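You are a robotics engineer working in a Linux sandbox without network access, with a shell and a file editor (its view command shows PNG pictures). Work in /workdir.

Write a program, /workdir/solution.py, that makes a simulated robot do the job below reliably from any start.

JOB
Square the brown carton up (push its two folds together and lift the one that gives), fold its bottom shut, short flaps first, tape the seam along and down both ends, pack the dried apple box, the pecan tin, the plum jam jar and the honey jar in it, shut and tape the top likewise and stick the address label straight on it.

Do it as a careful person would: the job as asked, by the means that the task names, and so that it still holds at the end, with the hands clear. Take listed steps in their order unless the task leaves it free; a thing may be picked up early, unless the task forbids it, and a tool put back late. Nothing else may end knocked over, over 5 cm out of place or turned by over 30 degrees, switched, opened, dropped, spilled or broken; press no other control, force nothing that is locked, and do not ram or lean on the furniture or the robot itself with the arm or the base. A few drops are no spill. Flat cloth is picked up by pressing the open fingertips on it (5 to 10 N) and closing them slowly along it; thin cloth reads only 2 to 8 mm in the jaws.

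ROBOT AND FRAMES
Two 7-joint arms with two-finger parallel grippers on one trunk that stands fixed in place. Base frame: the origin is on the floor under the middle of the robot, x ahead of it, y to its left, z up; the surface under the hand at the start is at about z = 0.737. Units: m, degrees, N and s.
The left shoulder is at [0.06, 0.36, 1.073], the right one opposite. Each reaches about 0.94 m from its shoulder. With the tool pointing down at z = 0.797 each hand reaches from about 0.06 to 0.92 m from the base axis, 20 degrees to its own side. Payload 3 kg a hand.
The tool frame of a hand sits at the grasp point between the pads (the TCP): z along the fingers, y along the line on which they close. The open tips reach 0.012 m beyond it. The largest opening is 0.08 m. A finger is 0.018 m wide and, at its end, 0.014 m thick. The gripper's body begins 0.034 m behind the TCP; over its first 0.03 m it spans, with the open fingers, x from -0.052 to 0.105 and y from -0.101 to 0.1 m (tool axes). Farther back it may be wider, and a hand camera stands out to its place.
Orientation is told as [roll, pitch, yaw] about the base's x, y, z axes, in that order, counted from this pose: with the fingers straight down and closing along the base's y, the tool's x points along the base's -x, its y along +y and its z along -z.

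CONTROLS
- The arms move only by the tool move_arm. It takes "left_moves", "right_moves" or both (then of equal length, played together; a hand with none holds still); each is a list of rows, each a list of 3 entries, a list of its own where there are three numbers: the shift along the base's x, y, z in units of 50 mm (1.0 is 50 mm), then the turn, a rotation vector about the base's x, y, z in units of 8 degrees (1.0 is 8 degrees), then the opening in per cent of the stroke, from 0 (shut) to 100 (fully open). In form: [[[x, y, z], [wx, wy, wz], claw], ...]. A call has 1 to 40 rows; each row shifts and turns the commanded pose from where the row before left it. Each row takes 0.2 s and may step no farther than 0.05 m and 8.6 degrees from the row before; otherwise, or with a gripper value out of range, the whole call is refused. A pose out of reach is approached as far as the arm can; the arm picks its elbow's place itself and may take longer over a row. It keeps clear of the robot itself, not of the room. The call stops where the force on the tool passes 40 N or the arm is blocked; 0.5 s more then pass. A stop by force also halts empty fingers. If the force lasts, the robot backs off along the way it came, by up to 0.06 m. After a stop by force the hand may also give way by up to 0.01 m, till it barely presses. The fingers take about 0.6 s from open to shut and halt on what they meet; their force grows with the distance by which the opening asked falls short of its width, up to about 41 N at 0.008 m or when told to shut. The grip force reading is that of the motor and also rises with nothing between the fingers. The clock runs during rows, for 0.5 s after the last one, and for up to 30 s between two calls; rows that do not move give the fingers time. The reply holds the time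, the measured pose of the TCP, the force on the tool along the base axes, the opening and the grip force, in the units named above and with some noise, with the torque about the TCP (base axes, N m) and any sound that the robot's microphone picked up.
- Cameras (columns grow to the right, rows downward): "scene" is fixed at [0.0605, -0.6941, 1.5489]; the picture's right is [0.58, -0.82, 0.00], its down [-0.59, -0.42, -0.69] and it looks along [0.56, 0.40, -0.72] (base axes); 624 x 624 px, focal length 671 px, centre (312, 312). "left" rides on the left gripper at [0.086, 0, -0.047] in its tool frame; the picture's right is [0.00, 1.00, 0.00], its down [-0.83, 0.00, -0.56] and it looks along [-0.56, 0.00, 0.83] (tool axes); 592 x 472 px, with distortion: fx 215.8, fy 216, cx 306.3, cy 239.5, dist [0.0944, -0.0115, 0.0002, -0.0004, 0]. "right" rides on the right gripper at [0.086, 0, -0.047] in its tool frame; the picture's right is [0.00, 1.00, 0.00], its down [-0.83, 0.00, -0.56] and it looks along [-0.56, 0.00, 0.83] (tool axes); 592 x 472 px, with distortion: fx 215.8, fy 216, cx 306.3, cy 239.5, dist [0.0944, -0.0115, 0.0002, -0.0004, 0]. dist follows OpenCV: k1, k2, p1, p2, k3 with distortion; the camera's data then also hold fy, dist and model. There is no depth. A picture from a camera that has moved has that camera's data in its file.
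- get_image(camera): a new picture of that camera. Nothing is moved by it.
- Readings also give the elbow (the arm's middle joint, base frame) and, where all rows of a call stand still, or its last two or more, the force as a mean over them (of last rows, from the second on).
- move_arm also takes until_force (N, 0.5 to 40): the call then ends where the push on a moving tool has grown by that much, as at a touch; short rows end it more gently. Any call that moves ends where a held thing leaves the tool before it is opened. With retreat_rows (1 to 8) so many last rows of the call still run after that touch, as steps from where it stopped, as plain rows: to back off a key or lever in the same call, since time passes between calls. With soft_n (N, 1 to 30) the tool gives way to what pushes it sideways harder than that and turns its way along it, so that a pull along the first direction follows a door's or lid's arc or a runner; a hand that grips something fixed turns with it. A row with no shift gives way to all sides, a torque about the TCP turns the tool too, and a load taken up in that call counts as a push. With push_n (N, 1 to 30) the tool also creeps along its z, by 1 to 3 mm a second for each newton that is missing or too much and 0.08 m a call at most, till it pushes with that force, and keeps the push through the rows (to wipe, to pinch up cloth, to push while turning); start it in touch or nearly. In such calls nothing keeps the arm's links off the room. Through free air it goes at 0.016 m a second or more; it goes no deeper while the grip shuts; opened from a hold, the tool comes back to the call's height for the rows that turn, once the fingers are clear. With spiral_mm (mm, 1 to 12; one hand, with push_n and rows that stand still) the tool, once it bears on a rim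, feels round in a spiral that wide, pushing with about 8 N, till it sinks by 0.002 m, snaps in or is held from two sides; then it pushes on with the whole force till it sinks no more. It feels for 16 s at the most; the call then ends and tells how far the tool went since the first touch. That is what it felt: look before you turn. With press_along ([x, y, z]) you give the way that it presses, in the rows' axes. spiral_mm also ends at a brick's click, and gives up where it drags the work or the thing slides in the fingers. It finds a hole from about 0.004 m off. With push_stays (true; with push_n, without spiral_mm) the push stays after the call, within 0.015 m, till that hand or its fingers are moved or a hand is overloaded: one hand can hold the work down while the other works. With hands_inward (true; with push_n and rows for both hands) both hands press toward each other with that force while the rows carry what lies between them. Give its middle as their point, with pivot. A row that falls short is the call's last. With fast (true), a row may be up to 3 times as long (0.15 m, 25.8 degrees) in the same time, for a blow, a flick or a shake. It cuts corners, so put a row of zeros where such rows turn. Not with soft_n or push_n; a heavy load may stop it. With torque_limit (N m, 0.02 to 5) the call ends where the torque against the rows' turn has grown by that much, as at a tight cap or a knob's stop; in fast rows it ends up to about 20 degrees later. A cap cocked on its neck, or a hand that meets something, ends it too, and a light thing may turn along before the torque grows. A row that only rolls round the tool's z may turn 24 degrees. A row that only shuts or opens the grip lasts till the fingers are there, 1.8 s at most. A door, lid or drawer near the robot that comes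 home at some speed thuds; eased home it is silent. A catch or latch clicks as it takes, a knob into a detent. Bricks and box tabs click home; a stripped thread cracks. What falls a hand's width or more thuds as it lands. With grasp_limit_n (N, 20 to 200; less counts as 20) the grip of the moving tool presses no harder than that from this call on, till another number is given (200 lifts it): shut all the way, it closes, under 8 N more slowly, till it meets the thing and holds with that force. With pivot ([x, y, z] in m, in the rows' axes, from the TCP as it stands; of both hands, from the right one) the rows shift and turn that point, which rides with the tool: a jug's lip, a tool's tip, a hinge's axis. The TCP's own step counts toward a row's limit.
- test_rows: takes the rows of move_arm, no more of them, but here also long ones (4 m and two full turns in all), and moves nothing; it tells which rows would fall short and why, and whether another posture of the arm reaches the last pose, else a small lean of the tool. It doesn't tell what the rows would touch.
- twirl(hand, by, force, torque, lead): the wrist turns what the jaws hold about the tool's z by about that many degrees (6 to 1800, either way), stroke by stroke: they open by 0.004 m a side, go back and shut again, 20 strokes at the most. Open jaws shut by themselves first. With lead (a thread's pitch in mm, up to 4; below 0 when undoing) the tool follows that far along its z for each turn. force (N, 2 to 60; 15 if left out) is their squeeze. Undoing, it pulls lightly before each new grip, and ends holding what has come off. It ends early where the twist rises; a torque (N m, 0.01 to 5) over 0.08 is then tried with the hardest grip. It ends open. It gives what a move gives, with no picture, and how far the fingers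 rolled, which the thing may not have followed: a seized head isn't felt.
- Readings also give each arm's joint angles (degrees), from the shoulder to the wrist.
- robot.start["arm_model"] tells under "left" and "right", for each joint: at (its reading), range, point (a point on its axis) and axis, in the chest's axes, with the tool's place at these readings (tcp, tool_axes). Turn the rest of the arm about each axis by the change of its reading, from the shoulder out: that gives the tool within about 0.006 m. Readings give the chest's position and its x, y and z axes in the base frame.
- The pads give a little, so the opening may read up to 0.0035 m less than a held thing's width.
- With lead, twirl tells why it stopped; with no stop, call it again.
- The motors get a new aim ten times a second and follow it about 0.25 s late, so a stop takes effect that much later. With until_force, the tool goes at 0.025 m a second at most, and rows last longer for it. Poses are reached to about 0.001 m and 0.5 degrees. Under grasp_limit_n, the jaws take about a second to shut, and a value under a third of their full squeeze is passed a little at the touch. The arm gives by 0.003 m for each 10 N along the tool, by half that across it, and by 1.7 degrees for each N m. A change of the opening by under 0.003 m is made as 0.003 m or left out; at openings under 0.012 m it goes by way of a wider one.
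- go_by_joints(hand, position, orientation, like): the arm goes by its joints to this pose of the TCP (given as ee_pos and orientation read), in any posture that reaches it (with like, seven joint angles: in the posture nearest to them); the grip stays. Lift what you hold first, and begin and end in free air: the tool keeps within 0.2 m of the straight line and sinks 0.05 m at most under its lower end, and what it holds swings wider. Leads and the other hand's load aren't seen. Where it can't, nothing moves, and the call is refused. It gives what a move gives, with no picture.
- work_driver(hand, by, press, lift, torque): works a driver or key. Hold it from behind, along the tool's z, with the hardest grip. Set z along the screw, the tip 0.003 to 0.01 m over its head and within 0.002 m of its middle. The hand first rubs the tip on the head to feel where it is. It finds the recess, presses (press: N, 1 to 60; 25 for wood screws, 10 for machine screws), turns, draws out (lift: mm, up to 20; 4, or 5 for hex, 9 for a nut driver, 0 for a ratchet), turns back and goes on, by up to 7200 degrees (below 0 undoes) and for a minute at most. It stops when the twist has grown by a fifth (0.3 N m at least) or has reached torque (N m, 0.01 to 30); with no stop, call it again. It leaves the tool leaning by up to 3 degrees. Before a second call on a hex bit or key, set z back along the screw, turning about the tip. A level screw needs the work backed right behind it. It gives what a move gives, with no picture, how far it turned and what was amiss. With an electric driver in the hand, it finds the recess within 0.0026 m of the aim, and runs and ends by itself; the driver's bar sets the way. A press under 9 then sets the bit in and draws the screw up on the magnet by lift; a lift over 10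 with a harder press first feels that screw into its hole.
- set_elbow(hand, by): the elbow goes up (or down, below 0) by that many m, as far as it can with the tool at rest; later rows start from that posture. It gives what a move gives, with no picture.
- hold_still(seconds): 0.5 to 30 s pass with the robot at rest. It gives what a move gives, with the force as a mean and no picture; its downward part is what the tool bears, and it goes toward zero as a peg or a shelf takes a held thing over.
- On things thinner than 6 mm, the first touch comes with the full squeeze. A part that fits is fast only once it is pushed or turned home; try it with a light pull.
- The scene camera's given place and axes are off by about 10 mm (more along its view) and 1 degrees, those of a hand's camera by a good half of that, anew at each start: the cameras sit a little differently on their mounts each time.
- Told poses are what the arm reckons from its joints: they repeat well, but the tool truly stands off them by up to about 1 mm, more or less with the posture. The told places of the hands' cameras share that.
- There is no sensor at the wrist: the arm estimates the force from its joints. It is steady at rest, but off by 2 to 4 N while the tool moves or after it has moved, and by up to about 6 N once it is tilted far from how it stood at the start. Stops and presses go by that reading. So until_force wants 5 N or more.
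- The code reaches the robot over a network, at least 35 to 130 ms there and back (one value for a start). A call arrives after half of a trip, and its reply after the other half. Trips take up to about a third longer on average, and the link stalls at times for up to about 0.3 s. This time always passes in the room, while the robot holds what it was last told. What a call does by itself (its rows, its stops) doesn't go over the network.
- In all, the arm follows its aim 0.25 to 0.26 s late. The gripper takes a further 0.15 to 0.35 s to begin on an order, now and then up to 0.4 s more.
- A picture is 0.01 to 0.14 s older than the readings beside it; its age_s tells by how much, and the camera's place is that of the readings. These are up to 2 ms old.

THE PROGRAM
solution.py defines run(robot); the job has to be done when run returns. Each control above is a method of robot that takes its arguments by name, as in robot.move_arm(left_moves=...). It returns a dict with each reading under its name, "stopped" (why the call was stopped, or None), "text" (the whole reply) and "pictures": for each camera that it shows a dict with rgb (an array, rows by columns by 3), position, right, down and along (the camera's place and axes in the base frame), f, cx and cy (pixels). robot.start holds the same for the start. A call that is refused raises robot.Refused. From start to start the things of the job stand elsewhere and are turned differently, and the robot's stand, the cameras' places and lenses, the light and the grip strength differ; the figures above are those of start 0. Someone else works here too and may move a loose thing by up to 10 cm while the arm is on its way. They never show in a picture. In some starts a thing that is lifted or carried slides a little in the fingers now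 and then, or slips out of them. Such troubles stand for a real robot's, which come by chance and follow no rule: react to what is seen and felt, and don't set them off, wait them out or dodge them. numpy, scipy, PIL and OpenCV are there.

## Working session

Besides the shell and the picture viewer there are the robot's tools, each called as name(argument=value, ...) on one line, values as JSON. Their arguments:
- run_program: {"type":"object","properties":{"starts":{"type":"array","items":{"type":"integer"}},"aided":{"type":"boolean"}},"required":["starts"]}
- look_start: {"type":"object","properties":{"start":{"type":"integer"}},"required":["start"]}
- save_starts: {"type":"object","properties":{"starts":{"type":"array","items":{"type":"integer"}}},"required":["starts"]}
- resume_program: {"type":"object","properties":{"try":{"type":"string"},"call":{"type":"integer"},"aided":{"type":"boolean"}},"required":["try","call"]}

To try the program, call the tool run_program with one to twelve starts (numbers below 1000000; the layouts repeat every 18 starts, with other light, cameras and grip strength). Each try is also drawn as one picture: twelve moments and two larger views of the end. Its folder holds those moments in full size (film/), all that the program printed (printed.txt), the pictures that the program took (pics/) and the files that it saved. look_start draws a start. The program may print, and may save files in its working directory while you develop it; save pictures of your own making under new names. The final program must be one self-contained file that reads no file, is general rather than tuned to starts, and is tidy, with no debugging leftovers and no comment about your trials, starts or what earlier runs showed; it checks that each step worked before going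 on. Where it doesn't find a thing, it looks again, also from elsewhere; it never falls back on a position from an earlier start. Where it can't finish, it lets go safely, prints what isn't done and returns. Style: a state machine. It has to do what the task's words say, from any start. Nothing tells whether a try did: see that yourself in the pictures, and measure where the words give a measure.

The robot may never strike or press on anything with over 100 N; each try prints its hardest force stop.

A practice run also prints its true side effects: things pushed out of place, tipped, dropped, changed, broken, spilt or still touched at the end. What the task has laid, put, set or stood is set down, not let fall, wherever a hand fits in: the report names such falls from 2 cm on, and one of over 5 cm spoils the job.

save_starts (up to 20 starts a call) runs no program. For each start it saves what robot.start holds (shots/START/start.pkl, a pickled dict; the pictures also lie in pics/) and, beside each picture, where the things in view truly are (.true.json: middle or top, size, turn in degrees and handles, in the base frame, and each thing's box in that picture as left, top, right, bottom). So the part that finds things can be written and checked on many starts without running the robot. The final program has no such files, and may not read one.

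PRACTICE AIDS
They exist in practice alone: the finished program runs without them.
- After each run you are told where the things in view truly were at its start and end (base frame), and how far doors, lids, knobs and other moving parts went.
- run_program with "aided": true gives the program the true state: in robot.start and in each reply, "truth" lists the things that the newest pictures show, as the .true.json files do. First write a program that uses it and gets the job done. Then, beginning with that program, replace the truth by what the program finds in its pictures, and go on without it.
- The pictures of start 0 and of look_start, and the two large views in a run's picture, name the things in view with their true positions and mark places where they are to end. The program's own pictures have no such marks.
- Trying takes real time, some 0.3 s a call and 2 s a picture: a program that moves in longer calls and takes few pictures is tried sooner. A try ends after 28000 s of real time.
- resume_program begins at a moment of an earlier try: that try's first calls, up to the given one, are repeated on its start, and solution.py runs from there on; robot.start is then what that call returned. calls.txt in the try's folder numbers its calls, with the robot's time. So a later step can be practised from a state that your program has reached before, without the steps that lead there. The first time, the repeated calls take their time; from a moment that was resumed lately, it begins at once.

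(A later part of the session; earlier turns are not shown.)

```bash
cd /workdir && cat src/e_poses.py src/f_plan.py src/g_arms.py
```

```text
# --------------------------------------------------------------------------- tool poses
# A pose is (place, axes). These are given in the carton's frame: the origin is on the
# table under its middle and x runs along its seam (to the right while it lies, else ahead).

TIP, HALF_FINGER, FINGER_OUT = 0.012, 0.009, 0.047
HALF_LENGTH, HALF_WIDTH = LENGTH / 2 + BOARD, WIDTH / 2 + BOARD
TUBE = 0.271
BOTTOM_HINGE, TOP_HINGE = 0.187, 0.103
STOP_AT, SQUARE_SHIFT, FLIP_SHIFT = -0.212, 0.08, -0.02
SQUARED_AT = STOP_AT + SQUARE_SHIFT + LENGTH / 2
GUN_GRASP = (vec(-0.088, -0.027, 0.029), tool(-Z, -X))
ROLLER, ROLLER_RADIUS = vec(0.1055, -0.06, 0.029), 0.012


def raised(pose, height):
    return pose[0] + Z * height, pose[1]


def backed(pose, way):
    return pose[0] - pose[1][:, 2] * way, pose[1]


def by_tips(point, axes):
    return point - axes[:, 2] * TIP, axes


def fold_stop(lean, shift, shear=0, rise=0.0):
    """The left fingers as a stop at the fold that stays on the table, or some way up the wall that rises from it."""
    axes = tool(leaning(X, lean), -X)
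    point = vec(STOP_AT + shift, 0, 0.0025 + 0.016 * sin(lean) + 0.002 * (shear > 10))
    if rise:
        point = vec(STOP_AT + shift, 0, BOARD) + rot(Y, -shear) @ vec(rise, 0, BOARD)
    return by_tips(point + axes[:, 0] * HALF_FINGER, axes)


def fold_lift(shear, squeeze, lean, shift=0.0):
    """The right fingers against the fold that rises."""
    axes = tool(leaning(X, lean), X)
    fold = vec(STOP_AT + LENGTH + shift, 0, BOARD) + (WIDTH - squeeze) * vec(cos(shear), 0, sin(shear))
    proud = BOARD * max(sin(shear - lean), sin(lean))
    return fold + axes @ vec(HALF_FINGER + proud, 0, -0.003), axes


def clamp(hand, point, camera, half):
    """The pads against a wall from the side, pointing a little down where both can still touch."""
    inward, lean = -SIDE[hand] * Y, -12 * camera[2]
    axes = tool(inward * cos(lean) + camera * sin(lean), camera)
    return by_tips(point - inward * (half + HALF_FINGER * abs(sin(lean))), axes)


def stand_clamp(hand, turned, lift=0.0, gap=0.0):
    """The lying tube held by its short walls and turned until its near end is up."""
    spin = rot(Y, turned)
    middle = Z * (TUBE / 2 * sin(turned) + HALF_WIDTH * cos(turned) + lift)
    pose = clamp(hand, middle + spin @ vec(-0.01, 0, 0.058), spin @ -X, HALF_LENGTH + gap)
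    return Frame((0, 0, 90), 0)(pose)[0]


def flip_clamp(hand, turned, lift=0.0, gap=0.0):
    """The carton held by its long walls, turned end over end and brought a little nearer."""
    spin = rot(Y, turned)
    middle = vec(FLIP_SHIFT * turned / 180, 0, HALF_LENGTH * sin(turned) + 0.094 * abs(cos(turned)) + lift)
    return clamp(hand, middle + spin @ (Z * 0.011), spin @ -Z, HALF_WIDTH + gap)


def short_pair(hand, angle, radius):
    """The inner finger of an open hand on a short flap of the bottom."""
    out = -SIDE[hand] * X
    axes = tool(leaning(-out, 5), -Y)
    point = out * (0.122 - radius * sin(angle) + 0.007 * np.clip(3 * cos(angle), -1, 1))
    point = point + vec(0, 0.026, BOTTOM_HINGE - 0.002 + radius * cos(angle))
    return by_tips(point + axes[:, 1] * np.sign(axes[:, 1] @ out) * FINGER_OUT, axes)


def flap_pinch(side, hinge, camera):
    return vec(0, side * 0.087, hinge + 0.074), tool(-Z, camera)


def long_push(hand, hinge, angle, radius, lean=55):
    """The fingertips on the outside of the long flap on the hand's own side."""
    out = SIDE[hand] * Y
    axes, face = tool(leaning(-out, lean), Z), out * cos(angle) + Z * sin(angle)
    point = out * (0.087 - radius * sin(angle)) + Z * (hinge + radius * cos(angle))
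    return by_tips(point + face * (BOARD / 2 + HALF_FINGER * abs(face @ axes[:, 0])), axes)


def flap_brace(angle, rise=0.0):
    """The left hand round the top's left flap, which is bent out by that angle."""
    bend = rot(X, -angle)
    return vec(0.025, 0.087, TOP_HINGE) + bend @ Z * (0.073 + rise), bend @ tool(leaning(X, 10), -X)


def splay_push(angle, radius, lean=5):
    """The right fingertips on the inside of the top's right flap."""
    axes, face = tool(leaning(Y, lean), -Y), Y * cos(angle) - Z * sin(angle)
    point = vec(0, radius * sin(angle) - WIDTH / 2, LONG_WALL + radius * cos(angle))
    return by_tips(point + face * HALF_FINGER * abs(face @ axes[:, 0]), axes)


def short_push(end, angle, radius, lean=0):
    """The right fingers on a short flap of the top: first as a ramp on its edge, then with their tips."""
    axes, face = tool(leaning(end * X, lean), -X), end * X * cos(angle) + Z * sin(angle)
    point = vec(end * (0.12 - radius * sin(angle)), -0.026, 0.095 + radius * cos(angle)) + face * BOARD
    out = -end * axes[:, 0]
    if angle <= lean:
        return point + out * HALF_FINGER, axes
    return point + out * 0.008 * np.clip(3 * (face @ out), -1, 1) - axes[:, 2] * 0.011, axes


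def short_hold(gap):
    """One right finger on the tip of each short flap."""
    return by_tips(vec(0, -0.025, TOP_HINGE - BOARD + gap), tool(-Z, -Y))


def seam_hold(top, gap):
    """One left finger on each long flap."""
    return vec(-0.05, 0, top + 0.016 + gap), rot(Z, -48) @ tool(leaning(X, 28), -X)


def edge_hold(top, gap):
    """The left fingers on the top, over its left wall."""
    return vec(0, 0.07, top + 0.014 + gap), tool(leaning(-Y, 55), Z)


def gun_pose(x, z, slope, grasp=GUN_GRASP):
    """The right hand with the roller over the seam at (x, z) and the handle rising at that slope."""
    ahead = vec(cos(slope), 0, -sin(slope))
    gun = np.array([ahead, np.cross(-Y, ahead), -Y]).T
    return vec(x, 0, z) + gun @ (grasp[0] - ROLLER), gun @ grasp[1]


def rolling(x, z, facing, slope, grasp=GUN_GRASP):
    """The roller on the point (x, z) of a face, aimed deep enough to press it with about 7 N."""
    lever = 0.196 * sin(facing + slope - 170)
    off = ROLLER_RADIUS - max(0.0038, 0.002 + 0.208 * lever ** 2)
    return gun_pose(x + off * cos(facing), z + off * sin(facing), slope, grasp)


def box_grasp(height, turn, lean=0, offset=0.006):
    camera = heading(turn)
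    return Z * height - camera * offset, tool(leaning(-camera, lean), camera)


def box_slot(end, along, height, lean=0):
    """The right hand across the open carton, with its camera to the left."""
    return vec(end * along, -0.027, height), rot(Y, lean) @ tool(-Z, Y)


def jar_slot(side, lean, height):
    return vec(0, side * (0.028 + 0.0008 * lean), height), tool(leaning(side * Y, lean), -side * Y)


def label_pinch(along, height, camera):
    """In the label's frame: the fingers over and under its free end."""
    return vec(along - 0.054, 0, FEEDER_HEIGHT + height), tool(leaning(X, 57), camera)


def label_lay(along, height, lean, camera):
    return vec(along, 0.043, TOP_HINGE + BOARD / 2 + height), tool(leaning(X, lean), camera)


# --------------------------------------------------------------------------- room and reach

SHOULDER = {hand: vec(0.06, 0.36 * SIDE[hand], 1.073) for hand in HANDS}
WRIST = 0.207
PALM = np.vstack([
    grid((-0.03, 0, 0.03), span(0, 0.1, 0.025), (-0.036, -0.07, -0.1)),
    grid((-0.052, 0.055, 0.08, 0.105), (-0.024, 0, 0.024), (-0.035, -0.07)),
    grid((-0.088, -0.06), (-0.03, 0, 0.03), (-0.11, -0.135, -0.16)),
    *(circle(0.046, z) for z in (-0.11, -0.15)),
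    *(circle(0.06, z) for z in (-0.18, -0.22, -0.26)),
])


def hand_points(pose, claw=100):
    """Points on the hand and the wrist."""
    half = 0.0004 * claw
    fingers = [grid((-HALF_FINGER, HALF_FINGER), (-half - thick, -half, half, half + thick), [z])
               for z, thick in ((TIP, 0.014), (-0.012, 0.018), (-0.03, 0.026))]
    return np.vstack([PALM, *fingers]) @ pose[1].T + pose[0]


def solid_points(solid):
    """Points along the edges of a solid."""
    points = []
    for part in solid:
        for ends in (np.roll(part, 1, 1), part[::-1]):
            for a, b in zip(part.reshape(-1, 3), ends.reshape(-1, 3)):
                points.append(np.linspace(a, b, 1 + int(norm(b - a) / 0.025), endpoint=False))
    return np.vstack(points)


def in_tool(points, grasp):
    return (points - grasp[0]) @ grasp[1]


def distance(points, part):
    """How far the points lie outside a block or a drum, at least; below 0 inside it."""
    edges = np.array([part[0, 1], part[0, -1], part[1, 0]]) - part[0, 0]
    size, offsets = np.linalg.norm(edges, axis=1), points - part.mean((0, 1))
    a, b, c = np.moveaxis(np.abs(offsets @ (edges.T / size)) - size / 2, -1, 0)
    if len(part[0]) > 4:
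        a = b = np.linalg.norm(np.cross(offsets, unit(edges[2])), axis=-1) - norm(part[0, 0] - part[0].mean(0))
    return np.maximum(np.maximum(a, b), c)


def twist(axes):
    """How far the tool is turned about its fingers, apart from its lean."""
    turn = axes @ DOWN
    return np.degrees(np.arctan2(turn[..., 1, 0] - turn[..., 0, 1], turn[..., 0, 0] + turn[..., 1, 1]))


def wrist_angle(hand, place, axes):
    """About what the last joint reads in this pose."""
    arm = place - SHOULDER[hand]
    ahead = np.degrees(np.arctan2(arm[..., 1], arm[..., 0]))
    aside = axes[..., 1, 2] * cos(ahead) - axes[..., 0, 2] * sin(ahead)
    return wrap(SIDE[hand] * (twist(axes) - ahead + 85 * aside) + 45) - 45


def reach(hand, place, axes):
    """By how much the arm could stretch farther."""
    arm = place - WRIST * axes[..., 2] - SHOULDER[hand]
    along = (arm * axes[..., 2]).sum(-1)
    return 0.71 - np.hypot(along, np.sqrt((arm ** 2).sum(-1) - along ** 2) - 0.088)


def ease(hand, place, axes):
    """How far the arm is from being stretched out, folded up or at the end of its last joint."""
    unfolded = np.linalg.norm(place - WRIST * axes[..., 2] - SHOULDER[hand], axis=-1) - 0.252
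    turn_left = 164 - np.abs(wrist_angle(hand, place, axes) + 45)
    return np.minimum(np.minimum(reach(hand, place, axes), unfolded), 0.002 * turn_left)


def blend(hand, start, goal):
    """Poses on the way from start to goal, with the wrist turning the way that it can go."""
    turn = SIDE[hand] * (wrist_angle(hand, *goal) - wrist_angle(hand, *start))
    turn += wrap(twist(goal[1]) - twist(start[1]) - turn)
    ends = [np.r_[place, rotvec(axes @ DOWN @ rot(Z, -twist(axes))), twist(start[1]) + extra]
            for (place, axes), extra in ((start, 0), (goal, turn))]
    count = 2 + int(max(norm(goal[0] - start[0]) / 0.038, norm((ends[1] - ends[0])[3:]) / 7))
    return [(v[:3], matrix(v[3:6]) @ rot(Z, v[6]) @ DOWN) for v in np.linspace(*ends, count)]


def within_reach(hand, pose, height):
    """The pose lifted to at least that height and drawn in as far as the arm needs."""
    place, axes = pose
    if place[2] >= height:
        return pose
    place = vec(place[0], place[1], height)
    while reach(hand, place, axes) < 0.012:
        place = place + 0.005 * unit((SHOULDER[hand] - place) * (1, 1, 0))
    return place, axes


def viewpoint(hand, target, away, yaw, tilt):
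    """A pose from which the hand's camera looks at target, as near to that yaw and tilt as it can."""
    ahead = bearing(target - SHOULDER[hand])
    for share in np.linspace(0, 1, 11):
        level, slant = heading(yaw + share * wrap(ahead - yaw)), tilt + share * max(0, 55 - tilt)
        along, down = leaning(level, slant), leaning(level, slant + 90)
        axes = np.array([np.cross(down, along), down, along]).T @ CAMERA_AXES.T
        place = target - along * away - axes @ CAMERA_AT
        if ease(hand, place, axes) > 0.02:
            break
    return place, axes


def elbow_room(left, right):
    """How far the left wrist stays from the right arm, with the hands in these poses."""
    wrist, arm = (place - WRIST * axes[..., 2] - SHOULDER["right"] for place, axes in (left, right))
    return np.cross(arm, wrist)[..., 2] / np.linalg.norm(arm[..., :2], axis=-1) - 0.135


def wrist_room(left):
    """About how much nearer the left hand could come before its wrist is bent back to the stop."""
    place, axes = left
    arm = (place - WRIST * axes[..., 2] - SHOULDER["left"]) * (1, 1, 0)
    length = np.linalg.norm(arm, axis=-1)
    return length - 0.5 * (arm * axes[..., 2]).sum(-1) / length - 0.19


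def handle_room(right):
    """How far the end of the held tape gun's handle stays from the right shoulder's post and crosspiece."""
    place, axes = right
    end = place + 0.101 * axes[..., 0] - SHOULDER["right"]
    across = np.cross(Z, place - WRIST * axes[..., 2] - SHOULDER["right"])
    across /= np.linalg.norm(across, axis=-1, keepdims=True)
    nearest = across * np.clip((end * across).sum(-1, keepdims=True), -0.075, 0.075)
    return np.linalg.norm([end - nearest, end * (1, 1, 0)], axis=-1).min(0) - 0.078


def room_inside(points):
    """How far points, in the open carton's frame, stay from its walls and flaps; the right flap is bent out."""
    x, y, z = points[points[:, 2] < TOP_HINGE + FLAP + 0.005].T
    return np.min([LENGTH / 2 - np.abs(x), WIDTH / 2 - y, WIDTH / 2 + y + np.maximum(0, z - TOP_HINGE)])


class Sweep:
    """The room that a stage of the work needs round the carton, and the poses that it must reach."""

    def __init__(self, poses, points, feet, gaps=()):
        self.poses, self.feet, self.gaps = poses, feet, gaps
        points = np.vstack([points] + [hand_points(pose) for hand in poses for pose in poses[hand]])
        points = points[np.argsort(points[:, 2])]
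        _, lowest = np.unique(np.round(points[:, :2] / 0.015), axis=0, return_index=True)
        self.points = points[lowest][points[lowest, 2] < 0.3]


def squaring_sweep():
    squared = Frame((SQUARED_AT, 0, 0), 0)
    poses = {"left": [fold_stop(3, 0), fold_stop(10, 0.06), fold_stop(23, 0.07), fold_stop(46, 0.04, 112, 0.06)],
             "right": [fold_lift(2, -0.015, 15), fold_lift(50, 0, 35, 0.06), fold_lift(135, 0, 35, SQUARE_SHIFT)]}
    for hand in HANDS:
        poses[hand] += squared(stand_clamp(hand, 0, 0, 0.012), stand_clamp(hand, 90, 0, 0.03),
                               short_pair(hand, -10, 0.12), short_pair(hand, 90, 0.05))
    tubes = [placed(lying_carton(shear), (SQUARED_AT + WIDTH / 2 * cos(shear), 0, 0), 0) for shear in (60, 135)]
    points = solid_points(lying_carton(2) + tubes[0] + tubes[1] + [drum(0.153, 0, SQUARED_AT)])
    feet = np.vstack([grid((-0.205, 0.12), (-0.05, 0.05), [0]), corners_of([block(0.25, 0.18, 0, SQUARED_AT)])])
    return Sweep(poses, points, feet, [(wrist_room, [fold_stop(46, 0.04, 112, 0.06)])])


def closing_sweep():
    poses, flipped = {hand: [] for hand in HANDS}, Frame((FLIP_SHIFT, 0, 0), 0)
    splayed = placed(resting(carton(90, (90,) * 4, (-85, 0, 0, 0))), flipped.pose, 0)
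    points = [solid_points(splayed + [block(0.31, 0.18, 0.1, FLIP_SHIFT / 2, z=0.05), block(0.25, 0.18, 0)])]
    for hinge, there in ((BOTTOM_HINGE, Frame((0, 0, 0), 0)), (TOP_HINGE, flipped)):
        poses["left"] += there(seam_hold(hinge, 0.06), edge_hold(hinge, 0))
        for x, z, slope in ((0.147, -0.044, 97), (0.155, 0.1, 97), (-0.136, -0.045, 33), (-0.142, -0.005, 35),
                            (-0.155, -0.04, 45)):
            (place, axes), = there(gun_pose(x, hinge + z, slope))
            poses["right"].append((place, axes))
            points.append(in_tool(solid_points(SHAPES[GUN][0].solid), GUN_GRASP) @ axes.T + place)
    for hand in HANDS:
        poses[hand] += [flip_clamp(hand, turned, 0, 0.012) for turned in (0, 180)]
        poses[hand] += [flip_clamp(hand, turned, 0.05) for turned in (45, 90, 135)]
        poses[hand] += [long_push(hand, BOTTOM_HINGE, 95, 0.04)]
    poses["left"] += flipped(flap_brace(0, 0.04), long_push("left", TOP_HINGE, -25, 0.08, 88))
    poses["right"] += flipped(long_push("right", TOP_HINGE, -75, 0.1, 75), box_slot(1, 0.02, 0.24),
                              box_slot(-1, 0.03, 0.03), short_push(-1, -10, 0.085, 45), short_push(1, -10, 0.085, 45))
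    gaps = [(elbow_room, flipped(seam_hold(0, 0), gun_pose(0.17, 0, 97))),
            (handle_room, [gun_pose(-0.129, 0.145, 33)]), (handle_room, flipped(gun_pose(-0.135, 0.095, 35)))]
    return Sweep(poses, np.vstack(points), corners_of([block(0.25, 0.18, 0)]), gaps)


class Room:
    """The table and what stands on it."""

    def __init__(self, table, top):
        self.table, self.top, self.things = table, top, {}

    def places(self, step, border=0.0):
        """Places (x, y, 0) all over the part of the table that the arms may get to."""
        places = grid(span(0.62, 0.38, step), span(-0.2, 0.75, step), [0])
        return places[distance(places + Z * self.table, self.top) < -border]

    def clearance(self, points, names):
        """The least distance of a set of points (or of each of many) from the named things."""
        gaps = [distance(points, part).min(-1) for name in names for part in self.things[name].blocks]
        return np.min(gaps + [np.ones(points.shape[:-2])], axis=0)

    def others(self, *names):
        return [name for name in self.things if name not in names]

    def margins(self, sweep, spots):
        """For each spot: the room and reach to spare for the sweep, and how many goods are in its way."""
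        origins, turns = spots * (1, 1, 0) + Z * self.table, np.array([rot(Z, yaw) for yaw in spots[:, 2]])
        spare = -distance(origins[:, None] + sweep.feet @ turns.swapaxes(1, 2), self.top).max(1)
        for hand, poses in sweep.poses.items():
            for place, axes in poses:
                spare = np.minimum(spare, ease(hand, origins + turns @ place, turns @ axes))
        for gap, poses in sweep.gaps:
            spare = np.minimum(spare, gap(*((origins + turns @ place, turns @ axes) for place, axes in poses)))
        in_way = np.zeros(len(spots))
        for batch in np.array_split(np.flatnonzero(spare > min(0, spare.max()) - 0.02), 20):
            points = origins[batch, None] + sweep.points @ turns[batch].swapaxes(1, 2)
            spare[batch] = np.minimum(spare[batch], self.clearance(points, (GUN, LABEL, LEAFLET)))
            in_way[batch] = sum(self.clearance(points, [name]) < 0.01 for name in GOODS if name in self.things)
        return spare, in_way


# --------------------------------------------------------------------------- the arms

HOME = {"left": (vec(0.37, 0.5, 1.1), DOWN), "right": (vec(0.39, -0.64, 1.1), DOWN)}
ELBOW_UP = [0, -4, 0, 128, 0, 55, 0]
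MOST_ROWS = 40


class Arms:
    """Cuts paths of poses into rows, sends them and keeps the newest readings."""

    def __init__(self, robot):
        self.robot, self.reading = robot, dict(robot.start)
        self.cameras = {hand: Camera() for hand in HANDS}
        self.claw = dict.fromkeys(HANDS, 100)
        self.aim = {hand: self.pose(hand) for hand in HANDS}
        self.heard = ""

    def pose(self, hand):
        turn = Rotation.from_euler("xyz", self.reading[hand + "_orientation"], degrees=True)
        return vec(*self.reading[hand + "_ee_pos"]), turn.as_matrix() @ DOWN

    def force(self, hand):
        return vec(*self.reading[hand + "_force"])

    def opening(self, hand):
        return self.reading[hand + "_grip_width"]

    def call(self, control, **arguments):
        try:
            reply = getattr(self.robot, control)(**arguments)
        except self.robot.Refused as refusal:
            raise Trouble(f"{control} was refused: {refusal}") from refusal
        self.reading.update(reply)
        self.heard += " ".join(line for line in reply["text"].splitlines() if "heard" in line)
        return reply

    def move(self, paths, step=0.04, claw=None, touching=False, **options):
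        """Take each hand through its poses; returns whether a touch that was asked for ended the move.

        With touching, the path goes on from the last aim, so that a press is kept as it is.
        """
        here = {hand: self.aim[hand] if touching else self.pose(hand) for hand in paths}
        rows = {hand: [] for hand in paths}
        if claw is not None:
            self.claw.update(dict.fromkeys(paths, claw))
        for k in range(max(map(len, paths.values()))):
            there = {hand: path[min(k, len(path) - 1)] for hand, path in paths.items()}
            change = {h: (there[h][0] - here[h][0], rotvec(there[h][1] @ here[h][1].T)) for h in paths}
            count = 1 + int(max(max(norm(shift) / step, norm(turn) / 8.2) for shift, turn in change.values()))
            for hand, (shift, turn) in change.items():
                row = [(shift / count / 0.05).tolist(), (turn / count / 8).tolist(), float(self.claw[hand])]
                rows[hand] += [row] * count
            here = there
        self.aim.update(here)
        allowed = 0.03
        for first in range(0, max(map(len, rows.values())), MOST_ROWS):
            part = {hand + "_moves": rows[hand][first:first + MOST_ROWS] for hand in paths}
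            stopped = self.call("move_arm", **part, **options)["stopped"]
            if "out of reach" in self.reading["text"]:
                allowed = 0.01
            if stopped:
                self.aim.update({hand: self.pose(hand) for hand in paths})
                if "until_force" in options and "left the tool" not in stopped:
                    return True
                raise Trouble(stopped)
        for hand in paths:
            if norm(self.pose(hand)[0] - here[hand][0]) > allowed:
                self.aim.update({hand: self.pose(hand) for hand in paths})
                raise FellShort(f"the {hand} hand did not get where it was sent")
        return False

    def grip(self, hand, claw, **options):
        self.move({hand: [self.aim[hand]] * 2}, claw=claw, touching=True, **options)

    def press(self, hand, force):
        """Sink in small steps until the hand bears down with that force; returns how far its aim sank."""
        start = self.aim[hand][0][2]
        for _ in range(10):
            missing = force - self.force(hand)[2]
            if abs(missing) < 1 + force / 10:
                return start - self.aim[hand][0][2]
            self.move({hand: [raised(self.aim[hand], -np.clip(missing / 3000, -0.004, 0.004))]}, touching=True)
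        raise Trouble(f"the {hand} hand found nothing to press on")

    def wait(self, seconds):
        self.call("hold_still", seconds=seconds)

    def twisted(self, hand, degrees):
        joints = self.reading[hand + "_joint angles"]
        return max(abs(joints[2]), abs(joints[4])) > degrees

    def by_joints(self, hand, pose, posture):
        angles = Rotation.from_matrix(pose[1] @ DOWN).as_euler("xyz", degrees=True)
        self.call("go_by_joints", hand=hand, position=pose[0].tolist(), orientation=angles.tolist(), like=posture)
        self.aim[hand] = pose

    def raise_elbows(self, hands):
        """Bring elbows that have swung aside back up, away from the trunk and the table."""
        for hand in hands:
            arm = backed(self.pose(hand), WRIST)[0] - SHOULDER[hand]
            if abs(heading(bearing(arm) + 90) @ (self.reading[hand + "_elbow"] - SHOULDER[hand])) > 0.1:
                self.call("set_elbow", hand=hand, by=0.3)

    def view(self, hand):
        picture = self.call("get_image", camera=hand)["pictures"][hand]
        return View(self.cameras[hand], picture, self.pose(hand), self.opening(hand))
```

```bash
cd /workdir && cat src/h_worker.py
```

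```text
# --------------------------------------------------------------------------- looking and handling

SURE = 0.62
OPEN, SHUT = (0, 0, 0, 0), (90, 90, 90, 90)
GRIP_FORCE = {APPLES: 20, PECANS: 30}
JAR_LEAN = {JAM: 15, HONEY: 5}


def bottom_up(right, left, short, shear=90):
    return resting(carton(shear, OPEN, (right, short, left, short)))


def claw_for(found):
    """The opening that lets the fingers down on both sides of one of the goods."""
    return (found.shape.size[1] + 0.013) / 0.0008


def is_tipped(name, found):
    return found.shape is not SHAPES[name][0]


def gun_grasp(found):
    return (vec(-0.094, 0.027, 0.027), GUN_GRASP[1]) if is_tipped(GUN, found) else GUN_GRASP


def upright(right, left, far, near):
    return resting(carton(90, SHUT, (right, far, left, near)))


class Worker:
    """The skills that the steps of the job share."""

    def __init__(self, robot):
        self.arms = Arms(robot)
        self.room = Room(USUAL_TABLE, None)
        self.held, self.packed, self.packing = {}, [], False
        self.reserved = np.zeros((0, 3))

    @property
    def carton(self):
        return self.room.things[CARTON]

    def is_inside(self, point):
        """Whether the point lies in the carton while that stands open."""
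        return self.packing and distance(self.carton.local(point), block(LENGTH, WIDTH, 1, z=-0.5)) < 0

    # ---- moving

    def body(self, hand, pose):
        """Points of the hand and of what it holds."""
        points = [hand_points(pose, self.arms.claw[hand])]
        if hand in self.held:
            _, found, grasp = self.held[hand]
            points.append(in_tool(solid_points(found.shape.bounds), grasp) @ pose[1].T + pose[0])
        return np.vstack(points)

    def route(self, hand, goal):
        """A way to the goal that rises as far as it must to pass over everything, and comes down slowly."""
        for height in np.arange(0, 0.46, 0.03):
            ends = [within_reach(hand, pose, self.room.table + height) for pose in (self.arms.pose(hand), goal)]
            path = blend(hand, *ends)
            points = np.vstack([self.body(hand, pose) for pose in path])
            if min(self.room.clearance(points, self.room.things), points[:, 2].min() - self.room.table) > 0.02:
                break
        descent = np.linspace(path[-1][0], goal[0], 2 + int(norm(goal[0] - path[-1][0]) / 0.016))
        return path + [(place, goal[1]) for place in descent[1:]]

    def travel(self, goals, claw=None):
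        """Take the hands to their goals together, or else one after the other."""
        if claw is not None:
            self.arms.claw.update({hand: claw for hand in goals if hand not in self.held})
        step = 0.03 if any(hand in self.held for hand in goals) else 0.04
        self.arms.raise_elbows(goals)
        try:
            self.arms.move({hand: self.route(hand, goal) for hand, goal in goals.items()}, step)
        except FellShort:
            for hand, goal in goals.items():
                if self.arms.twisted(hand, 90):
                    self.arms.move({hand: [within_reach(hand, self.arms.pose(hand), self.room.table + 0.38)]})
                    self.arms.by_joints(hand, HOME[hand], ELBOW_UP)
                self.arms.raise_elbows(goals)
                self.arms.move({hand: self.route(hand, goal)}, step)
        self.arms.raise_elbows(goals)

    def park(self, *hands):
        away = [hand for hand in hands if norm(self.arms.pose(hand)[0] - HOME[hand][0]) > 0.02]
        if away:
            self.travel({hand: HOME[hand] for hand in away})
        for hand in away:
            if self.arms.twisted(hand, 20):
                self.arms.by_joints(hand, HOME[hand], ELBOW_UP)

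    def make_way(self, *working):
        self.park(*(hand for hand in HANDS if hand not in working))

    def approach(self, claw=None, **goals):
        """Travel to poses that are given in the carton's frame."""
        self.travel({hand: self.carton(goal)[0] for hand, goal in goals.items()}, claw)

    def reach_across(self, pose):
        """Bring the left hand near a level pose at the carton, in the posture that keeps its wrist off the table."""
        pose = within_reach("left", backed(self.carton(pose)[0], 0.1), self.room.table + 0.25)
        self.park(*HANDS)
        with contextlib.suppress(Trouble):
            self.arms.by_joints("left", pose, [40, 25, 0, 110, 120, 55, float(90 * pose[1][2, 0] - 65)])

    def go(self, left=(), right=(), **options):
        """Move through poses that are given in the carton's frame."""
        paths = {hand: self.carton(*poses) for hand, poses in zip(HANDS, (left, right)) if poses}
        return self.arms.move(paths, **options)

    def both(self, pose_of, stages, **options):
        self.go(*([pose_of(hand, *stage) for stage in stages] for hand in HANDS), **options)

    def lift(self, hand, height, **options):
        self.arms.move({hand: [raised(self.arms.pose(hand), height)]}, **options)

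    # ---- looking

    def look(self, target, away, **angles):
        """Pictures of the target, by each named hand from its (yaw, tilt)."""
        self.make_way(*angles, *self.held)
        with contextlib.suppress(FellShort):
            self.travel({hand: viewpoint(hand, target, away, *angle) for hand, angle in angles.items()}, claw=100)
        return [self.arms.view(hand) for hand in angles]

    def overview(self):
        sights = zip(HANDS, (0.08, -0.42))
        self.travel({hand: viewpoint(hand, vec(0.64, y, self.room.table), 0.48, 0, 18) for hand, y in sights}, claw=100)
        return [self.arms.view(hand) for hand in HANDS]

    def match(self, name, views, near=None, within=0.12):
        """The best match of the thing in the views, anywhere on the table or near a place."""
        places = self.room.places(0.01)
        if near is not None:
            places = places[np.linalg.norm((places - near)[:, :2], axis=1) < within]
        for other in self.room.others(name, *GOODS[len(self.packed):], self.packing and CARTON):
            for part in self.room.things[other].blocks:
                places = places[distance(places + Z * (self.room.table + 0.02), part) > -0.008]
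        for view in views if self.packing else ():
            view.into(placed([block(LENGTH, WIDTH, 0, z=TOP_HINGE)], self.carton.pose, self.room.table))
        upright, *tipped = (shape.find(views, self.room.table, places) for shape in SHAPES[name])
        for found in tipped:
            found.trust *= 0.88
        return max([upright, *tipped], key=lambda found: found.trust)

    def locate(self, name, views=()):
        """Find the thing in the views, or else by looking where it was and then all over the table."""
        sights = [("left", 0.6, 0.08, -35), ("right", 0.62, -0.5, 10), ("right", 0.68, -0.2, 70),
                  ("left", 0.72, 0.05, -80), ("right", 0.5, -0.25, -60), ("left", 0.5, 0.2, 30)]
        if name not in (*GOODS, LABEL):
            sights.sort(key=lambda sight: sight[0] == "left")
        if self.packing:
            sights.insert(0, ("right", *self.carton.pose - Z * 90))
        if name in self.room.things:
            place = self.room.things[name].origin
            hand = min(HANDS, key=lambda hand: norm(place + 0.15 * Y - SHOULDER[hand]))
            sights.insert(0, (hand, *place[:2], bearing(place - SHOULDER[hand])))
        while True:
            found = self.match(name, views) if views else None
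            if found and found.trust > SURE:
                self.room.things[name] = found
                return found
            if not sights:
                raise Trouble(f"the {name} is nowhere to be seen")
            hand, x, y, yaw = sights.pop(0)
            views = self.look(vec(x, y, self.room.table), 0.38, **{hand: (yaw, 10)})

    def confirm(self, name, hand):
        """Look at the thing from where the hand is; returns whether it is still where it was taken to be."""
        before, views = self.room.things[name], [self.arms.view(hand)]
        found = self.match(name, views, before.origin)
        self.room.things[name] = found if found.trust > SURE else self.locate(name)
        return found.trust > SURE and found.shape is before.shape and norm(found.origin - before.origin) < 0.012

    def look_at_carton(self, height, yaw=55, tilt=33):
        angles = {hand: (-SIDE[hand] * yaw, tilt) for hand in HANDS if hand not in self.held}
        return self.look(self.carton.at(0, 0, height / 2), 0.42, **angles)

    def see_carton(self, model, guesses, slack, views=None):
        """Fit the carton's pose and a model's angles, from the guess that covers it best; returns the angles."""
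        table, expected = self.room.table, self.carton.pose

        def fitted(pose, angles):
            return fit(views, lambda x: placed(model(*x[3:]), x, table), [*pose, *angles], [0.01, 0.01, 4, *slack],
                       "card", "table paper", (16, 8, 4, 3))

        def covered(pose, angles):
            solid = placed(model(*angles), pose, table)
            return sum((3 * view.mask("card dark orange") - 2 * view.valid)[view.cover(solid)].sum() for view in views)

        for sight in ((), (80, 38), (42, 48)):
            views = views or self.look_at_carton(corners_of(model(*guesses[0]))[:, 2].max(), *sight)
            fits = [fitted(expected, guesses[0])]
            if fits[0][1] < 0.6:
                poses = grid(span(expected[0], 0.15, 0.015), span(expected[1], 0.15, 0.015), span(expected[2], 42, 7))
                for angles in guesses:
                    probes = [(solid_points(model(*angles))[::5] * 0.95, "card", 1)]
                    fits.append(fitted(search(views, probes, poses, table)[0], angles))
            pose = max(fits, key=lambda f: f[1])[0][:3]
            best, edges = fitted(pose, guesses[np.argmax([covered(pose, angles) for angles in guesses])])
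            if edges > 0.45:
                self.note_carton(model(*best[3:]), best, edges)
                return best[3:]
            views = None
        raise Trouble("the carton does not look as it should")

    def note_carton(self, solid, pose, trust=1.0):
        low, high = corners_of(solid).min(0), corners_of(solid).max(0)
        shape = Shape(solid, [], [], "card", bounds=[slab(low, *np.diag(high - low))])
        self.room.things[CARTON] = Found(shape, pose, self.room.table, trust)

    # ---- picking and placing

    def fits(self, hand, pose, claw, name):
        """The room to spare for the hand in this pose, at the named thing."""
        spare = min(ease(hand, *pose), ease(hand, *backed(pose, 0.07)))
        if spare < 0:
            return spare - 0.1
        points, others = hand_points(pose, claw), self.room.others(name)
        if self.is_inside(pose[0]):
            others.remove(CARTON)
            spare = min(spare, *(room_inside(self.carton.local(points - way * pose[1][:, 2])) for way in (0, 0.08)))
        return min(spare, points[:len(PALM), 2].min() - self.room.table, self.room.clearance(points, others))

    def grasps(self, name, found, hand, packing=False, room=0.003):
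        """The grasps, in the thing's frame, that this hand has room for; the best come first."""
        top, is_round = found.shape.size[2], len(found.shape.turns) == 1
        if name in JAR_LEAN:
            heights = [top - (0.011 if is_round else 0.02)]
            slants = [(lean, 0) for lean in ([JAR_LEAN[name]] if packing else (0, 7, 15, -15, -30, -45))]
        else:
            heights = [top - 0.008, top - 0.004]
            slants = [(0, 0.006)] if packing else [*itertools.product((0, 12, -12), span(0, 0.02, 0.01)), (-28, 0.018)]
        rated = []
        for height, turn, (lean, offset) in itertools.product(heights, range(0, 360, 10 if is_round else 180), slants):
            grasp = box_grasp(height, turn, lean, offset)
            pose, = found(grasp)
            spare = self.fits(hand, pose, claw_for(found), name)
            fuss = abs(lean) + 300 * (abs(offset) + height) + abs(wrist_angle(hand, *pose)) / 20
            if spare > room:
                rated.append((fuss / 5000 - min(spare, 0.015), grasp))
        return [grasp for _, grasp in sorted(rated, key=lambda r: r[0])]

    def take(self, name, hand, choose):
        """Pick the thing up with the grasp that choose gives for it; on the table, look again just before."""
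        inside = self.is_inside(self.room.things[name].origin)
        for _ in range(1 if inside else 5):
            found = self.room.things[name]
            self.travel({hand: backed(found(choose(found))[0], 0.08)}, claw=100)
            if not (inside or self.confirm(name, hand)):
                continue
            found = self.room.things[name]
            grasp, claw = choose(found), 60 if name == GUN else claw_for(found)
            pose, = found(grasp)
            self.travel({hand: backed(pose, 0.06)}, claw)
            if not self.arms.move({hand: [pose]}, 0.01, until_force=12):
                self.arms.grip(hand, 0, grasp_limit_n=GRIP_FORCE.get(name, 200))
                if abs(self.arms.opening(hand) - (0.022 if name == GUN else found.shape.size[1])) < 0.005:
                    self.held[hand] = name, self.room.things.pop(name), grasp
                    self.arms.move({hand: [backed(pose, 0.03)]}, 0.01)
                    return grasp
                self.arms.grip(hand, claw, grasp_limit_n=200)
            self.arms.move({hand: [backed(pose, 0.08)]}, 0.02)
        raise Trouble(f"the fingers do not get round the {name}")

    def release(self, hand, claw=88):
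        self.arms.grip(hand, claw, grasp_limit_n=200)
        return self.held.pop(hand)

    def put(self, hand, pose):
        """Set what the hand holds down on the table at pose (x, y, yaw)."""
        name, found, grasp = self.held[hand]
        there = Found(found.shape, pose, self.room.table, found.trust)
        goal, = there(grasp)
        self.travel({hand: backed(goal, 0.03)})
        self.arms.move({hand: [goal]}, 0.005, until_force=14)
        self.release(hand, 60 if name == GUN else 88)
        self.room.things[name] = there
        self.arms.move({hand: [backed(goal, 0.07)]})

    def free_place(self, name, found, hand, grasp, for_packing):
        """Where the thing could be set down out of the way, if asked so that the right hand can pack it."""
        room, corners = self.room, solid_points(found.shape.bounds)
        places = room.places(0.02, 0.06)
        places = places[reach(hand, places + Z * (room.table + 0.1), DOWN) > -0.05]
        poses = (places[:, None] + grid([0], [0], found.yaw + vec(0, 45, -45, 90, -90))).reshape(-1, 3)
        points = np.array([placed([corners], pose, room.table)[0] for pose in poses])
        gaps = room.clearance(points, room.others(name))
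        left, right = (np.linalg.norm((poses - SHOULDER[h])[:, :2], axis=1) > 0.76 for h in HANDS)
        cost = np.linalg.norm((poses - found.pose) * (1, 1, 0.0004), axis=1) + 0.6 * left + 0.3 * right
        for gap, kept in ((0.04, 0.025), (0.02, 0.025), (0.012, 0.012)):
            for pose in poses[np.argsort(cost)][gaps[np.argsort(cost)] > gap]:
                there = Found(found.shape, pose, room.table, found.trust)
                if (distance(self.reserved, there.blocks[0]).min(initial=1) > kept
                        and self.fits(hand, there(grasp)[0], 88, name) > kept / 3
                        and (not for_packing or self.grasps(name, there, "right", packing=True, room=0.01))):
                    return pose
        return None

    def shift_good(self, name, for_packing=False):
        """Move one of the goods to a free place; returns whether a hand could."""
        def carry(hand, room):
            def choose(found):
                for grasp in self.grasps(name, found, hand, room=room)[:3]:
                    if self.free_place(name, found, hand, grasp, for_packing) is not None:
                        return grasp
                raise Trouble(f"there is no room to move the {name}")

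            try:
                choose(self.room.things[name])
            except Trouble:
                return False
            self.make_way(hand)
            room -= 0.003
            grasp = self.take(name, hand, choose)
            self.put(hand, self.free_place(name, self.held[hand][1], hand, grasp, for_packing))
            return True

        if self.is_inside(self.room.things[name].origin):
            return carry("right", -0.002)
        return (any(carry(hand, 0.003) for hand in HANDS) or name not in JAR_LEAN and self.pull_out(name)
                or any(carry(hand, -0.003) for hand in HANDS))

    def pull_out(self, name):
        """Slide a box by its top to where the fingers can get round it; returns whether a hand could."""
        found, room = self.room.things[name], self.room
        holds = [(hand, box_grasp(found.shape.size[2] + TIP + 0.002, turn, lean, offset)) for hand in HANDS
                 for turn in (90, 270, 60, 120, 240, 300) for lean in (0, 12, -12) for offset in (0, 0.01, -0.01)]
        hand, hold = max(holds, key=lambda way: min(0.012, self.fits(way[0], found(way[1])[0], 30, name)))
        for far, way in itertools.product((0.05, 0.08, 0.11, 0.14), range(0, 360, 15)):
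            path = [Found(found.shape, pose, room.table, 1) for pose in
                    np.linspace(found.pose, found.pose + far * heading(way), 5)[1:]]
            if (distance(path[-1].origin, room.top) < -0.06
                    and all(room.clearance(solid_points(f.blocks), room.others(name)) > 0
                            and self.fits(hand, f(hold)[0], 30, name) > 0.002 for f in path)
                    and self.grasps(name, path[-1], hand, room=0.008)):
                self.make_way(hand)
                self.slide(hand, found, hold, path[-1].pose, 8, 30)
                room.things[name] = path[-1]
                return True
        return False

    def slide(self, hand, found, grasp, goal, force, claw):
        """Press the pads on the thing and slide it over the table to goal (x, y, yaw)."""
        self.travel({hand: raised(found(grasp)[0], 0.04)}, claw)
        self.arms.move({hand: found(grasp)}, 0.015)
        self.arms.press(hand, force)
        way = [Frame(pose, self.room.table)(grasp)[0] for pose in np.linspace(found.pose, goal, 9)[1:]]
        self.arms.aim[hand] = found(grasp)[0]
        self.arms.move({hand: way}, 0.008, touching=True, push_n=force, press_along=[0, 0, -1])
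        self.lift(hand, 0.06)
```

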